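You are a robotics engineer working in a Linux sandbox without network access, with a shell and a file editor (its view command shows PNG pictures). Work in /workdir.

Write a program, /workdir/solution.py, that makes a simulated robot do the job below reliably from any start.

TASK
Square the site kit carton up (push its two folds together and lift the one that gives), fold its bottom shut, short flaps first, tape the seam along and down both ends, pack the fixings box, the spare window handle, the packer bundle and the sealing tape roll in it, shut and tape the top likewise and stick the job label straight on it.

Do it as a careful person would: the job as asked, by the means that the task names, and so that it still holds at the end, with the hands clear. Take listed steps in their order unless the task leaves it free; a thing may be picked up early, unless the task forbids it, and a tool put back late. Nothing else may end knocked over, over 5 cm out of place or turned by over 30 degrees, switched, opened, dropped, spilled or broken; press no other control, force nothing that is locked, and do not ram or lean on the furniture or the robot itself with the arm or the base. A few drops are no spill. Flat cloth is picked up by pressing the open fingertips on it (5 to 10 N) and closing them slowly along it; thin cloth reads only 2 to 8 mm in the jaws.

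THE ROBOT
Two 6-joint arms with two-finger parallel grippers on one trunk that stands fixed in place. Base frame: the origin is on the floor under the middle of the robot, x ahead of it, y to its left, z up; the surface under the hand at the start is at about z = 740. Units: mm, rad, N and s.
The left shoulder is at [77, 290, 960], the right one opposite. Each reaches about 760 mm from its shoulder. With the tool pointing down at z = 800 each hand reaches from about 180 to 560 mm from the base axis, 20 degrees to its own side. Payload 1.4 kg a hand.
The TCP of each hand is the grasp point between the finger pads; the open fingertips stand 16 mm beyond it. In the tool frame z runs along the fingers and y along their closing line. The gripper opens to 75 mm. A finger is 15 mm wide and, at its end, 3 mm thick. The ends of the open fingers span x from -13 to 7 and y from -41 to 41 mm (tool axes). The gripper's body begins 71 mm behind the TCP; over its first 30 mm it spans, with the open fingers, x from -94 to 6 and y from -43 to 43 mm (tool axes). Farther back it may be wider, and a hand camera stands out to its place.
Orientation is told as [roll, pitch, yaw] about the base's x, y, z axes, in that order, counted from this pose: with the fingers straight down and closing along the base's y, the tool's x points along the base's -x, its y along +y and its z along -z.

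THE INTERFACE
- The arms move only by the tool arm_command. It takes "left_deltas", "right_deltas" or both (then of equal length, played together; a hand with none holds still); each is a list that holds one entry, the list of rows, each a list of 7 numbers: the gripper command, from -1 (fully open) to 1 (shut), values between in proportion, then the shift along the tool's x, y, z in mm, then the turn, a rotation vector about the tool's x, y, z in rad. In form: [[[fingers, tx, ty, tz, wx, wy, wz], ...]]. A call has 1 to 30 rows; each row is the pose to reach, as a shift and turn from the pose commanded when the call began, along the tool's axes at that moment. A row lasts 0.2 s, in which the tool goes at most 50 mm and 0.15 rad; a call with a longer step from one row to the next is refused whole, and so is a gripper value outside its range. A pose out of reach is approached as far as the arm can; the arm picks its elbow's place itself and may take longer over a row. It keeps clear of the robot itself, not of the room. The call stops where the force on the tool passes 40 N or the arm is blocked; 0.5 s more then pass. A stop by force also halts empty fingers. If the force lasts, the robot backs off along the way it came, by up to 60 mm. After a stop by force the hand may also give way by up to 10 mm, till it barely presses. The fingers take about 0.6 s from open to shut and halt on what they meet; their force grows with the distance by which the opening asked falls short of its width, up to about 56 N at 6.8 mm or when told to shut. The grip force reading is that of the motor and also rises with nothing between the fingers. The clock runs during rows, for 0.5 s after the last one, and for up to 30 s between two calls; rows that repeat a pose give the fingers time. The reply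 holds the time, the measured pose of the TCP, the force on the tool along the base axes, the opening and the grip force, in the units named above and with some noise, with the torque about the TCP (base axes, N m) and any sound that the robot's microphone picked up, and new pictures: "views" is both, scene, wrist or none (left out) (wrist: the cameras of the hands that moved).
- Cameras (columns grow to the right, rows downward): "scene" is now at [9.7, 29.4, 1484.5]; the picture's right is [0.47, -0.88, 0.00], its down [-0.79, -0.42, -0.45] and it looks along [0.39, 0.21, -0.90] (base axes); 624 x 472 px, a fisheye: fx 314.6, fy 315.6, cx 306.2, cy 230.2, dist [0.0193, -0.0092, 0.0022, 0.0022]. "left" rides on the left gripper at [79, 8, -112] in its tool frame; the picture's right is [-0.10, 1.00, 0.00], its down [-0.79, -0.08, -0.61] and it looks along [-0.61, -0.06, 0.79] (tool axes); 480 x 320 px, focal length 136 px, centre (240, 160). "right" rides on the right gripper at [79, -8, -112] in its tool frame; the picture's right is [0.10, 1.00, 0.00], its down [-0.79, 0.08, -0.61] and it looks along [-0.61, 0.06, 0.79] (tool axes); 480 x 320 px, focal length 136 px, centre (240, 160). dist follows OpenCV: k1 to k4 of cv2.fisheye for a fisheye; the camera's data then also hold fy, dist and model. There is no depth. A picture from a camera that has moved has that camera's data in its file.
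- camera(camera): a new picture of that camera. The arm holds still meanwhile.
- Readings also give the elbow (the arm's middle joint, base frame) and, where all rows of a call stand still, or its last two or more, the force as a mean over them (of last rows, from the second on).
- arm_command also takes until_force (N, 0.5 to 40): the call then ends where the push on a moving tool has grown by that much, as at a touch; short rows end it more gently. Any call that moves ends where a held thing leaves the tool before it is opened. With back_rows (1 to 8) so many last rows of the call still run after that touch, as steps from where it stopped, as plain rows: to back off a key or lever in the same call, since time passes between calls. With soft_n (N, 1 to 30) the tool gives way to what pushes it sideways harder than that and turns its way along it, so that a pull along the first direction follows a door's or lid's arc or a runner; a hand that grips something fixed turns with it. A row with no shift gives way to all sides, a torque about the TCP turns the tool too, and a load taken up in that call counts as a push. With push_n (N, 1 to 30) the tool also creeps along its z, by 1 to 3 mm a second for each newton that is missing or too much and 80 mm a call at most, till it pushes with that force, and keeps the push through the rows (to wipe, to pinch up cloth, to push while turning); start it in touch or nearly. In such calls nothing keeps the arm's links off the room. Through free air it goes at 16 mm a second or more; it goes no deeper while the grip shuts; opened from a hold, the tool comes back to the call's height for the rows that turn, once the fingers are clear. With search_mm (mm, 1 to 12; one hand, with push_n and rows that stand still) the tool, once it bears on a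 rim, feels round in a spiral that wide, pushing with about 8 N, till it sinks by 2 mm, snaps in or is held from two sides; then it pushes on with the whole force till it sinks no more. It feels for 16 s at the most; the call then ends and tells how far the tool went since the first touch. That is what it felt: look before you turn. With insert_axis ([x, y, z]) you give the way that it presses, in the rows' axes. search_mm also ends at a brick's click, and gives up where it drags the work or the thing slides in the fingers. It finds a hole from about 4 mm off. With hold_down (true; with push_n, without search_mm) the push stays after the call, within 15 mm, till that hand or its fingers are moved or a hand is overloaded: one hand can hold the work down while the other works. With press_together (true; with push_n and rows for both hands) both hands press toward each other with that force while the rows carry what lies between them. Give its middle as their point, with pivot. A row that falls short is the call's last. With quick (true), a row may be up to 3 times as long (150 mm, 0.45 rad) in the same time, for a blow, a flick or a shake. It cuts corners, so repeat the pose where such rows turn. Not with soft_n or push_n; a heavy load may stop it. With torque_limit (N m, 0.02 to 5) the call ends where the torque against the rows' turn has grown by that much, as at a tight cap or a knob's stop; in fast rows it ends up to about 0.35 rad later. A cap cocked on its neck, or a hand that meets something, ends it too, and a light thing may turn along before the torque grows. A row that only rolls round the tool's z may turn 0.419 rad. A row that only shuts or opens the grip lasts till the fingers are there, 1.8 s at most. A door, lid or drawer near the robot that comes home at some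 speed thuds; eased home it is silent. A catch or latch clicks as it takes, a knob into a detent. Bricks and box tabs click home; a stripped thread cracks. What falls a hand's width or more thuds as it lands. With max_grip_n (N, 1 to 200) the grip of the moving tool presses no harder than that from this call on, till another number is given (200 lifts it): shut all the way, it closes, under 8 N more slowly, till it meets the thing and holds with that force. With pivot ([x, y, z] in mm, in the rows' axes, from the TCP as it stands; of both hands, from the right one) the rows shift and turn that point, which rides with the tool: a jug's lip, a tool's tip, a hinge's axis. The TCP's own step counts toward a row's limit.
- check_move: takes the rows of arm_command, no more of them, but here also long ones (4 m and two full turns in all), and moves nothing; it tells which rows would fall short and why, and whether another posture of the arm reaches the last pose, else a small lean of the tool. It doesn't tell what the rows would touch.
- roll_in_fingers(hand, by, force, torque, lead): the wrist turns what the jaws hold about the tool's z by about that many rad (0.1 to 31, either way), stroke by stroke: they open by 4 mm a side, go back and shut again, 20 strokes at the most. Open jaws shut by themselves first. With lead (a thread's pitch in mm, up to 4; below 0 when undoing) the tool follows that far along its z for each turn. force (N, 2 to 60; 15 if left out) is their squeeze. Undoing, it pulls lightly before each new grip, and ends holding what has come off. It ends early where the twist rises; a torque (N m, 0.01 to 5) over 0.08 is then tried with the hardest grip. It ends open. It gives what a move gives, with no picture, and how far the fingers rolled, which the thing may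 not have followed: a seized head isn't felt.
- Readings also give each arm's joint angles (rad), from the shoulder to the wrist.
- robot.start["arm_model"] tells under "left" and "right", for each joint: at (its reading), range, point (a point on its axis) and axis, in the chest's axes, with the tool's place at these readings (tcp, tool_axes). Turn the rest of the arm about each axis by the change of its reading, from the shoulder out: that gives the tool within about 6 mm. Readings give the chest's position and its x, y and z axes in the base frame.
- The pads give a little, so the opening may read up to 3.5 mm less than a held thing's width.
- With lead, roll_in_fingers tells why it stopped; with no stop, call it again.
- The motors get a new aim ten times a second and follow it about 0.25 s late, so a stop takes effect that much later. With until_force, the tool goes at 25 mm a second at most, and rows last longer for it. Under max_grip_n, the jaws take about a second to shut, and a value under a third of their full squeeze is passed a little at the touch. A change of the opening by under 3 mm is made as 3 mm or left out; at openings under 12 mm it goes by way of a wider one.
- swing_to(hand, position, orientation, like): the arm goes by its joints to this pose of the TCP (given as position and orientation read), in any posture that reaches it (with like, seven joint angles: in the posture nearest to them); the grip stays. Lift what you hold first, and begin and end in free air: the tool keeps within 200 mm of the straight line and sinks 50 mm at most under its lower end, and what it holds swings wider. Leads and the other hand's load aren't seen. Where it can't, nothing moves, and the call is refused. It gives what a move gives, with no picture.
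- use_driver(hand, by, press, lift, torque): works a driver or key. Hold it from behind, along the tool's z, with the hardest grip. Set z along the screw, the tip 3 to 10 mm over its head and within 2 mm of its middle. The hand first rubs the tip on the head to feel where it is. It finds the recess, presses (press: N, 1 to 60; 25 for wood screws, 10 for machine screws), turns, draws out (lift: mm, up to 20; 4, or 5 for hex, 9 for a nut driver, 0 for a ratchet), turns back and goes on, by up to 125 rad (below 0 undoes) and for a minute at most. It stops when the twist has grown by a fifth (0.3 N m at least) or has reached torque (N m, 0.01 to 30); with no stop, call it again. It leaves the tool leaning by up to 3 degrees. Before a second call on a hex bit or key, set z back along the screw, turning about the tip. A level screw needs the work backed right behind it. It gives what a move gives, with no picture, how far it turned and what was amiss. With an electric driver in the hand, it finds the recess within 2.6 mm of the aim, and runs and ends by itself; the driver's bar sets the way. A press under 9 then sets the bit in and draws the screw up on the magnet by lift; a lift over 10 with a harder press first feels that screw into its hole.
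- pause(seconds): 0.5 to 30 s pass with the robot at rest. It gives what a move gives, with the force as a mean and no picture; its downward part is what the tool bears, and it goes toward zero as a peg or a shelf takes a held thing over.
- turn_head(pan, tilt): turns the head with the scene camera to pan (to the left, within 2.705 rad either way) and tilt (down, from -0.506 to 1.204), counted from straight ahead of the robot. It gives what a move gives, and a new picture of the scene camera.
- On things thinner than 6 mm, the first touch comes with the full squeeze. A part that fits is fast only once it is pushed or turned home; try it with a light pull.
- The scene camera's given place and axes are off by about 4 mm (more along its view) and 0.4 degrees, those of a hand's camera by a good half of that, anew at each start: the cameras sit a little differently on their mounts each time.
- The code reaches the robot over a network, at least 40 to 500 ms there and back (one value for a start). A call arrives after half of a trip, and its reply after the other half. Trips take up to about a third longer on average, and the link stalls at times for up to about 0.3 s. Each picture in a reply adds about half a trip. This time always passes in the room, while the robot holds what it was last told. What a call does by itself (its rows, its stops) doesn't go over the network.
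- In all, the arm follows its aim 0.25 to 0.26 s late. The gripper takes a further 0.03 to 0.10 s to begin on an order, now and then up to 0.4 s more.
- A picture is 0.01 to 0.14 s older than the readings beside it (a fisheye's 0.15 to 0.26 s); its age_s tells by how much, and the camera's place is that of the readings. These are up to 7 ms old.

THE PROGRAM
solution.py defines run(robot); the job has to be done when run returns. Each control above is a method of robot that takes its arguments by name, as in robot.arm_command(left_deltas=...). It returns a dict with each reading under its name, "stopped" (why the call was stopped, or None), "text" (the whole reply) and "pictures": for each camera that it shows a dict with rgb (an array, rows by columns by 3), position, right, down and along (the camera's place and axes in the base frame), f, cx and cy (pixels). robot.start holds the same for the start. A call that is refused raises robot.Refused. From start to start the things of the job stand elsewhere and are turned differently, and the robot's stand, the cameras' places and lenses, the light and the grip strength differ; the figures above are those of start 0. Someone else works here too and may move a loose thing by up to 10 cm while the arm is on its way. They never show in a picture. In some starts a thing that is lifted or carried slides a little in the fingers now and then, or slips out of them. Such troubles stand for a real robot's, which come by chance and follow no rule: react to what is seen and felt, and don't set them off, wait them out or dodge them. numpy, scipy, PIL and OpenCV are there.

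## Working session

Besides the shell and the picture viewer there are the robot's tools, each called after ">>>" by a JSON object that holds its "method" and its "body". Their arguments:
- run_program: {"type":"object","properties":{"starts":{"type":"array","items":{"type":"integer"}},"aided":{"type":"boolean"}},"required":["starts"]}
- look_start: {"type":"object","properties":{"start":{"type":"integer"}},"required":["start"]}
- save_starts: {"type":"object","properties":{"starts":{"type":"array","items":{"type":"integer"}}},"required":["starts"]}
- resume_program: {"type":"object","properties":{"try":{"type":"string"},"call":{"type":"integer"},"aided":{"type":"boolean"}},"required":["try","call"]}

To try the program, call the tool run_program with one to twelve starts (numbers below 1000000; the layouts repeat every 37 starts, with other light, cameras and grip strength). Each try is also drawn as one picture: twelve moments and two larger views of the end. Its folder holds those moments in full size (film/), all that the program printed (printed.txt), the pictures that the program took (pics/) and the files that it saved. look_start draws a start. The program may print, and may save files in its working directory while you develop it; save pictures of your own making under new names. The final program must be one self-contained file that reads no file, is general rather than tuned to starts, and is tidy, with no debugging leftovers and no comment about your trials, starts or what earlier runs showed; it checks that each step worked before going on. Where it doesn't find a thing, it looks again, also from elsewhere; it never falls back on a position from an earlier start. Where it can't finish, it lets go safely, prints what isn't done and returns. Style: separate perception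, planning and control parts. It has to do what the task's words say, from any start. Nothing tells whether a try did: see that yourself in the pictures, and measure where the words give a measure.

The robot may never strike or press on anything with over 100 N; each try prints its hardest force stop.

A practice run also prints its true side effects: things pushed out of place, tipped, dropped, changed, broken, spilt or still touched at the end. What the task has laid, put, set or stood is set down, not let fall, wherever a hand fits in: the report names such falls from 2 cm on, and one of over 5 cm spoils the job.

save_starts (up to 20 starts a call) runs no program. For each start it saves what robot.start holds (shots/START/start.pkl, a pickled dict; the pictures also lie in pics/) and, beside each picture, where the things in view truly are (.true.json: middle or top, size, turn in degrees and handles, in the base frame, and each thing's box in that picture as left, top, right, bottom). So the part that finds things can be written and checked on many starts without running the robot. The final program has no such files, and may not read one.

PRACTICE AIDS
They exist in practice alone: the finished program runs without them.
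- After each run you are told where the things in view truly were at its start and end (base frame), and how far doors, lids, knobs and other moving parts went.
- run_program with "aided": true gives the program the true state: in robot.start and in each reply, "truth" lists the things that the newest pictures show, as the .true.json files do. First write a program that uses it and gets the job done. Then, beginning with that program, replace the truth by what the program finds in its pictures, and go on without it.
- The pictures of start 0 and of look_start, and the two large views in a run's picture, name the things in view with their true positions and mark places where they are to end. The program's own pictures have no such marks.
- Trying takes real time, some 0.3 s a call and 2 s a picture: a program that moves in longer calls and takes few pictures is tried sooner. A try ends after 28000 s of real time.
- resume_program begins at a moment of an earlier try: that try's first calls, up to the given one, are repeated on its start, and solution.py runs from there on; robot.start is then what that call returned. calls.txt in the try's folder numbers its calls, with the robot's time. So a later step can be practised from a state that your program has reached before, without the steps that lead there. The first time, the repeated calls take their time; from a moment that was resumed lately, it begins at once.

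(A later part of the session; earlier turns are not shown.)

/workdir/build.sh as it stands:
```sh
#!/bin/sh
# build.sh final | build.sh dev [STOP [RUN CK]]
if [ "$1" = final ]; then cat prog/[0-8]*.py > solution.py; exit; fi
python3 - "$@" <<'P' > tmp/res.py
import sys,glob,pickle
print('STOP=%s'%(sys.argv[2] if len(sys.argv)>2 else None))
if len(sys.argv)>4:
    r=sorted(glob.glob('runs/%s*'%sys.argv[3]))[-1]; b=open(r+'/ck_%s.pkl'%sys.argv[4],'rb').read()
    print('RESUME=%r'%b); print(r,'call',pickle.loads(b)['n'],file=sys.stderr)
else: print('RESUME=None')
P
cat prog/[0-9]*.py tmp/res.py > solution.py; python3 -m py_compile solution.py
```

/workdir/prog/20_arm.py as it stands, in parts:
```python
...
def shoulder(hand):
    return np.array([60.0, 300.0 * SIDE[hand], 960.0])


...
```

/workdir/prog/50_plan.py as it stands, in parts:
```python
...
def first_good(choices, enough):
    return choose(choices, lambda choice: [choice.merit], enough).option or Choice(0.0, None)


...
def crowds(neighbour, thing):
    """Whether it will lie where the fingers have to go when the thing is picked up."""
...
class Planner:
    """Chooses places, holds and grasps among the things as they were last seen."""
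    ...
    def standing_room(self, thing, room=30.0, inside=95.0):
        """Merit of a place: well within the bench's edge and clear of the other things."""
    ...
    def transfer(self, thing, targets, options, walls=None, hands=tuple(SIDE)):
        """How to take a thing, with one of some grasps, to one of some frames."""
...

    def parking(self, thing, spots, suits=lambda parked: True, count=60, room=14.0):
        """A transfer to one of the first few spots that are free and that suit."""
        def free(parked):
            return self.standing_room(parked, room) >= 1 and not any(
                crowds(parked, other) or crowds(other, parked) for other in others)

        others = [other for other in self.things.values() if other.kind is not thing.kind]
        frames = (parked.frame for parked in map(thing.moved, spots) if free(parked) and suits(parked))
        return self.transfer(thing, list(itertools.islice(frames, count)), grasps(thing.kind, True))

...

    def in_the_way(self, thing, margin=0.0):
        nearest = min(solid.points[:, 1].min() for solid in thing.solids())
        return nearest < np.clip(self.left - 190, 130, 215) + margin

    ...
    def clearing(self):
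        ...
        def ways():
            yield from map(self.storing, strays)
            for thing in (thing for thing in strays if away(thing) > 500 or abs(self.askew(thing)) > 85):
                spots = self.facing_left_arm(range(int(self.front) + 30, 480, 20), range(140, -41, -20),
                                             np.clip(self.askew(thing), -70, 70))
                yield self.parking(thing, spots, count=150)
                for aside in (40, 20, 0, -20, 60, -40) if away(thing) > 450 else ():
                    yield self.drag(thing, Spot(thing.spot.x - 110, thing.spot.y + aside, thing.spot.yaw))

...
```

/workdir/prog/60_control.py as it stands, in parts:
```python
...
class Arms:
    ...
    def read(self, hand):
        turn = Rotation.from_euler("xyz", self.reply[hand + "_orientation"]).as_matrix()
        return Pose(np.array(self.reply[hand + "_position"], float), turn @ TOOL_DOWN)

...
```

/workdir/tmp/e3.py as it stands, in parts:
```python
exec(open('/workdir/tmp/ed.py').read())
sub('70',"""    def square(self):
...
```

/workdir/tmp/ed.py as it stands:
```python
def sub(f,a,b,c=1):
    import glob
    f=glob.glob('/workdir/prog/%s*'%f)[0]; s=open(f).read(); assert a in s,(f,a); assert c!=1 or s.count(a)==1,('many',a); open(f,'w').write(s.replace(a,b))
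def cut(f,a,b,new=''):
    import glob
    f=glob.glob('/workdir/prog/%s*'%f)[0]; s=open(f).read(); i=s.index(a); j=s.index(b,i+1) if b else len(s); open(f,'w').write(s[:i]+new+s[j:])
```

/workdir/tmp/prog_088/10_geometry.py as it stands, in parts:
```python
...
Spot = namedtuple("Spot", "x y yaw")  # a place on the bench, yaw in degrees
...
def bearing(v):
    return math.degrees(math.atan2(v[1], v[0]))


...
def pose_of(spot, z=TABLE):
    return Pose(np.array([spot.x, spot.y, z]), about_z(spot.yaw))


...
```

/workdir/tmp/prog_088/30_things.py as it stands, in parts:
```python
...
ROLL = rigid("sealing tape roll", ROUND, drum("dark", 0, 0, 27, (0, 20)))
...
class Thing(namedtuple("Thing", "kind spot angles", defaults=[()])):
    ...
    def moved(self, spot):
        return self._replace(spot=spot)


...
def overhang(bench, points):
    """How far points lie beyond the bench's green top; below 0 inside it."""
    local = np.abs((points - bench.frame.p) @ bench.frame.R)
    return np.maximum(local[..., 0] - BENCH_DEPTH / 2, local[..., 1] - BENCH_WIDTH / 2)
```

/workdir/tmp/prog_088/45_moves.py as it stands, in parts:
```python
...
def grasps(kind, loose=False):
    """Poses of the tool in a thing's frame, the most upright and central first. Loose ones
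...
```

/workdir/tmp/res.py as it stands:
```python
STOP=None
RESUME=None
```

View /workdir/tmp/m.png

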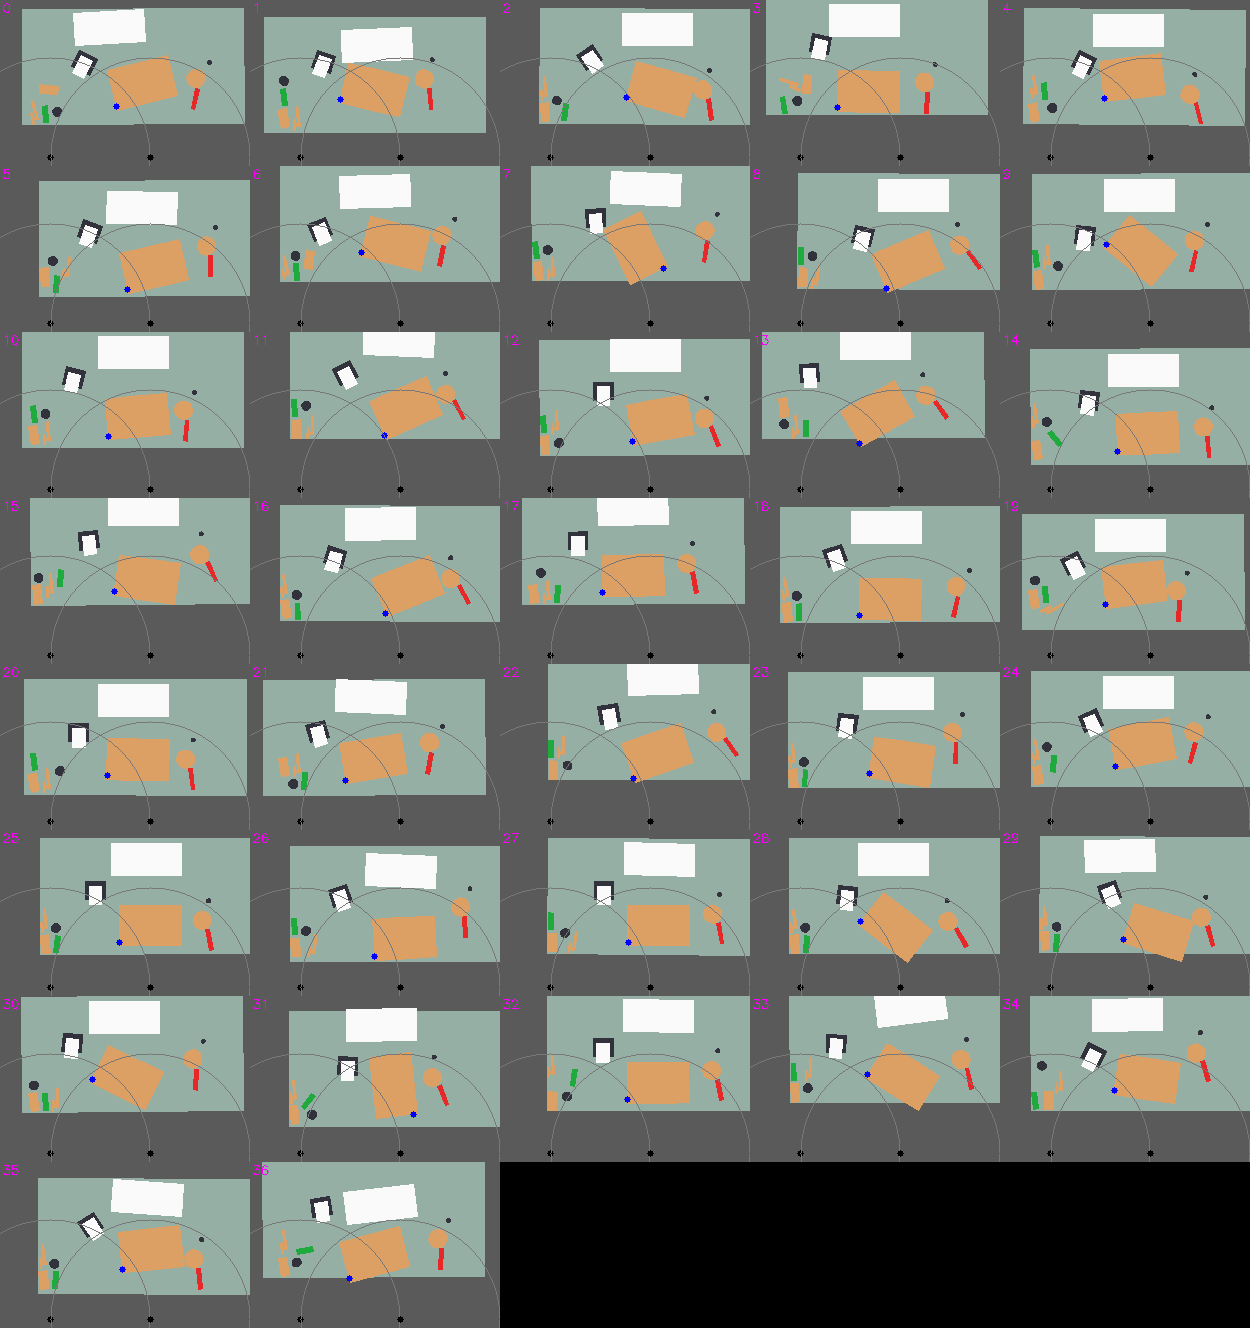

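```bash
cd /workdir && cat > tmp/e4.py <<'E'
exec(open('/workdir/tmp/ed.py').read())
cut('50',"    def parking(self, thing","    def in_the_way(self",'''    def free_places(self, thing, spots, room=14.0):
        others = [other for other in self.things.values() if other.kind is not thing.kind]
        return (parked for parked in map(thing.moved, spots) if self.standing_room(parked, room) >= 1
                and not any(crowds(parked, other) or crowds(other, parked) for other in others))

    def parking(self, thing, spots, suits=lambda parked: True, count=60, room=14.0):
        """A transfer to one of the first few spots that are free and that suit."""
        places = itertools.islice(filter(suits, self.free_places(thing, spots, room)), count)
        return self.transfer(thing, [parked.frame for parked in places], grasps(thing.kind, True))

    def facing_left_arm(self, xs, ys, turn=0.0):
        return [Spot(x, y, bearing((x, y, 0) - shoulder("left")) / 2 + turn) for y in ys for x in xs]

    def store(self, thing):
        """Spots to the left of where the carton is worked on, from the bench's corner outwards.
        The roll, which might roll off, is rather kept away from the edges."""
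        def order(spot):
            near_edge = max(overhang(self.bench, pose_of(spot).p) + 75, 0)
            return 0.6 * spot.x - spot.y + 4 * near_edge * (thing.kind is ROLL)

        spots = self.facing_left_arm(range(int(self.front) + 30, 590, 14),
                                     range(min(int(self.left) - 16, 400), 150, -7))
        return sorted((spot for spot in spots if not self.in_the_way(thing.moved(spot), 6)), key=order)

    def storing(self, thing, ahead=()):
        """A transfer into the store that leaves the best places free for some other things."""
        plan = Planner(self.bench, dict(self.things))
        for other in ahead:
            for parked in itertools.islice(plan.free_places(other, self.store(other)), 1):
                plan.things["place of the " + other.kind.name] = parked
        spots = self.store(thing)
        return first_good((planner.parking(thing, spots, count=120, room=room)
                           for planner in ((plan, self) if ahead else (self,)) for room in (14, 6)), 0.3)

''')
sub('50',"""            yield from map(self.storing, strays)
""","""            yield from (self.storing(thing, strays[:n]) for n, thing in enumerate(strays))
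""")
E
cat tmp/ed.py; python3 tmp/e4.py; ./build.sh dev; sed -n '/def free_places/,/def askew/p' prog/50_plan.py | tail -12; (OMP_NUM_THREADS=1 timeout 560 python3 tmp/pl.py > tmp/pl2.out);  grep -cE '^ ?[0-9]+ fr' tmp/pl2.out; grep -E 'FAIL|LEFT' tmp/pl2.out | cut -c1-420; grep -E '^33' tmp/pl2.out
```

```text
def sub(f,a,b,c=1):
    import glob
    f=glob.glob('/workdir/prog/%s*'%f)[0]; s=open(f).read(); assert a in s,(f,a); assert c!=1 or s.count(a)==1,('many',a); open(f,'w').write(s.replace(a,b))
def cut(f,a,b,new=''):
    import glob
    f=glob.glob('/workdir/prog/%s*'%f)[0]; s=open(f).read(); i=s.index(a); j=s.index(b,i+1) if b else len(s); open(f,'w').write(s[:i]+new+s[j:])
        for other in ahead:
            for parked in itertools.islice(plan.free_places(other, self.store(other)), 1):
                plan.things["place of the " + other.kind.name] = parked
        spots = self.store(thing)
        return first_good((planner.parking(thing, spots, count=120, room=room)
                           for planner in ((plan, self) if ahead else (self,)) for room in (14, 6)), 0.3)

    def in_the_way(self, thing, margin=0.0):
        nearest = min(solid.points[:, 1].min() for solid in thing.solids())
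        return nearest < np.clip(self.left - 190, 130, 215) + margin

    def askew(self, thing):
37
33 fr365 F 557,-251,-122 f(15/0) p(15/0) s(0/0) wR(45/0) w(15/0) drag 480,-200,-90(1.2) up 439, -20,-80(2.1 52/16) T >F424,  20,-24(3.5) !!0.5 t(46/11)439,-600, 37(2.0) E >469,  20,-12(1.1) end 499,   0,-12(1.1) upr 469, -20,-20(1.2) P >454,  80,-20(0.9) 1.0 f(18/0) 0.0 w(15/0) 1.0 w(18/0) 1.0 p(40/0) 1.1 s(0/0) S >454, -40,-24(0.9) T t(45/0) L l -30(1.2) t 6 1 0 5 1 1 8 1 0 0
```

```bash
cd /workdir; sed -E 's/^( ?[0-9]+ fr[0-9]+) F [^a-zD]*(.*) (drag|up) .* P( .*) S .*/\1 \2 |\4/' tmp/pl2.out | sed -E 's/ drag.*\|/ |/' | cut -c1-150
```

```text
 0 fr259 w(0/0) p(0/0) s(0/0) | >360,   0,-20(1.0) 1.0 f(18/0) 1.0 w(18/0) 0.6 p(40/0) 1.1 s(0/0)
 1 fr207 f(0/0) w(0/0) p(0/0) s(0/0) | >360,   0,-20(1.0) 1.0 f(18/0) 1.0 w(18/0) 1.0 p(40/0) 1.0 s(0/0)
 2 fr258 f(0/0) w(0/0) pR(31/9) s(0/0) | 0.6 f(9/0) 1.0 w(18/0) 0.7 p(40/0) 1.1 s(0/0)
 3 fr313 f(0/0) p(30/0) | >418, 100,-20(1.2) 1.0 f(18/0) 1.0 w(18/0) 1.0 p(40/0) 1.1 s(0/0)
 4 fr257 f(0/0) w(0/0) p(15/0) | >360,   0,-20(1.0) 1.0 f(18/0) 1.0 w(18/0) 1.0 p(40/0) 1.1 s(0/0)
 5 fr222 f(0/0) p(0/0) s(0/0) wR(30/0) w(0/0) | >345,  40,-20(1.3) 1.0 f(18/0) 1.0 w(18/0) 1.0 p(40/0) 1.1 s(0/0)
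 6 fr308 w(32/12) p(0/0) s(0/0) | >398,   0,-20(0.9) 0.4 f(18/0) 1.0 w(18/0) 1.0 p(40/0) 1.1 s(0/0)
 7 fr314 f(8/8) p(0/0) s(0/0) w(28/24) w(0/0) | >404,  20,-20(0.9) 1.0 f(18/0) 0.5 w(9/0) 1.0 p(40/0) 1.1 s(0/0)
 8 fr265 f(15/0) w(15/0) p(18/18) s(0/0) | 1.0 f(18/0) 1.0 w(18/0) 1.0 p(40/0) 1.1 s(0/0)
 9 fr263 f(0/0) p(0/0) wR(45/0) w(0/0) | >345, -40,-20(0.8) 1.0 f(18/0) 1.0 w(18/0) 1.0 p(40/0) 1.1 s(0/0)
10 fr313 f(0/0) w(0/0) p(30/0) s(0/0) | >387, 140,-20(0.6) 1.0 f(18/0) 1.0 w(18/0) 1.0 p(40/0) 1.1 s(0/0)
11 fr363 f(30/0) w(0/0) p(0/0) s(15/0) | >437,  60,-20(0.6) 1.0 f(18/0) 1.0 w(18/0) 1.0 p(40/0) 1.1 s(0/0)
12 fr265 f(0/0) p(0/0) s(0/0) w(30/0) w(0/0) | 1.0 f(18/0) 1.0 w(18/0) 0.6 p(40/0) 1.1 s(0/0)
13 fr367 f(15/0) w(19/12) p(0/0) | >441,  80,-20(0.6) 1.0 f(18/0) 1.0 w(18/0) 1.0 p(40/0) 1.1 s(0/0)
14 fr209 f(0/0) w(46/12) s(0/0) | >345, -60,-20(1.8) 1.0 f(18/0) 1.0 w(18/0) 1.0 p(40/0) 1.1 s(0/0)
15 fr367 f(30/0) w(12/12) p(0/0) s(0/0) | >426, 100,-20(0.4) 1.0 f(18/0) 1.0 w(18/0) 1.0 p(40/0) 1.1 s(0/0)
16 fr264 f(0/0) w(0/0) p(0/0) s(0/0) | >360,   0,-20(1.0) 0.6 f(9/0) 1.0 w(18/0) 0.6 p(40/0) 1.1 s(0/0)
17 fr368 f(0/0) w(30/0) s(45/0) DRAGr p(45/0) | >443,  60,-20(0.7) 1.0 f(18/0) 1.0 w(18/0) 1.0 p(40/0) 1.1 s(0/0)
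18 fr259 f(0/0) w(0/0) p(0/0) s(0/0) | >360,   0,-20(1.0) 1.0 f(18/0) 1.0 w(18/0) 0.6 p(40/0) 1.1 s(0/0)
19 fr212 f(0/0) p(0/0) s(0/0) | >360,   0,-20(1.0) 1.0 f(18/0) 1.0 w(18/0) 1.0 p(40/0) 1.1 s(0/0)
20 fr218 f(0/0) w(12/12) p(0/0) | >360,   0,-20(1.0) 1.0 f(18/0) 1.0 w(18/0) 1.0 p(40/0) 1.1 s(0/0)
21 fr215 f(0/0) p(0/0) w(24/24) w(0/0) | >360,   0,-20(1.0) 1.0 f(18/0) 1.0 w(18/0) 1.0 p(40/0) 1.1 s(0/0)
22 fr309 f(0/0) p(0/0) s(0/0) wR(15/0) w(15/0) | >398,   0,-20(0.9) 1.0 f(18/0) 1.0 w(18/0) 1.0 p(40/0) 1.1 s(0/0)
23 fr260 f(0/0) w(30/0) p(0/0) s(0/0) | >360,   0,-20(1.0) 1.0 f(18/0) 1.0 w(18/0) 0.6 p(40/0) 1.1 s(0/0)
24 fr267 f(0/0) w(15/0) s(0/0) | 1.0 f(18/0) 1.0 w(18/0) 1.0 p(40/0) 1.1 s(0/0)
25 fr260 f(0/0) w(32/12) p(15/0) s(0/0) | >360,   0,-20(1.0) 1.0 f(18/0) 1.0 w(18/0) 0.6 p(40/0) 1.1 s(0/0)
26 fr212 f(0/0) wR(32/12) p(0/0) s(0/0) | >345,   0,-20(1.4) 1.0 f(18/0) 0.9 w(18/0) 1.0 p(40/0) 1.1 s(0/0)
27 fr258 f(0/0) wR(15/0) p(15/0) s(0/0) | 0.6 f(9/0) 1.0 w(18/0) 1.0 p(40/0) 1.1 s(0/0)
28 fr261 f(0/0) w(30/0) p(0/0) s(0/0) | >360, -80,-20(1.1) >360,  60,-20(1.1) 1.0 f(18/0) 1.0 w(18/0) 0.6 p(40/0) 1.1 s(0/0)
29 fr268 f(8/8) w(0/0) p(0/0) s(0/0) | 1.0 f(18/0) 1.0 w(18/0) 0.6 p(40/0) 1.1 s(0/0)
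30 fr311 f(0/0) p(0/0) s(0/0) w(0/0) w(0/0) | >430,  60,-20(1.5) 1.0 f(18/0) 1.0 w(18/0) 1.0 p(40/0) 1.1 s(0/0)
31 fr220 f(0/0) w(0/0) s(0/0) | >345,-100, -3(1.0) >345,  60,-20(1.0) 0.6 f(9/0) 1.0 w(18/0) 1.0 p(40/0) 1.1 s(0/0)
32 fr315 f(0/0) w(45/0) pR(46/9) s(0/0) | >404,  20,-20(0.9) 1.0 f(18/0) 0.0 w(30/0) 1.0 w(18/0) 1.0 p(40/0) 1.1 s(0/0)
33 fr365 f(15/0) p(15/0) s(0/0) wR(45/0) w(15/0) | >454,  80,-20(0.9) 1.0 f(18/0) 0.0 w(15/0) 1.0 w(18/0) 1.0 p(40/0) 1.1 s(0/0)
34 fr317 f(8/8) p(0/0) s(30/0) w(0/0) w(0/0) | >407,   0, -3(0.9) 1.0 f(18/0) 1.0 w(18/0) 1.0 p(40/0) 0.4 s(0/0)
35 fr210 f(0/0) w(15/0) p(0/0) s(0/0) | >360,  60,-20(1.0) 1.0 f(18/0) 1.0 w(18/0) 0.0 p(0/0) 0.9 p(40/0) 1.1 s(0/0)
36 fr315 f(0/0) w(19/12) s(0/0) | >434,  40,-20(1.5) 1.0 f(18/0) 1.0 w(18/0) 1.0 p(40/0) 1.1 s(0/0)
```

```bash
cd /workdir
rm -rf tmp/prog_092; cp -r prog tmp/prog_092; ./build.sh dev; du -sh runs; df -h /workdir | tail -1
```

```text
12G	runs
/dev/vda        252G   14G   68G  17% /
```

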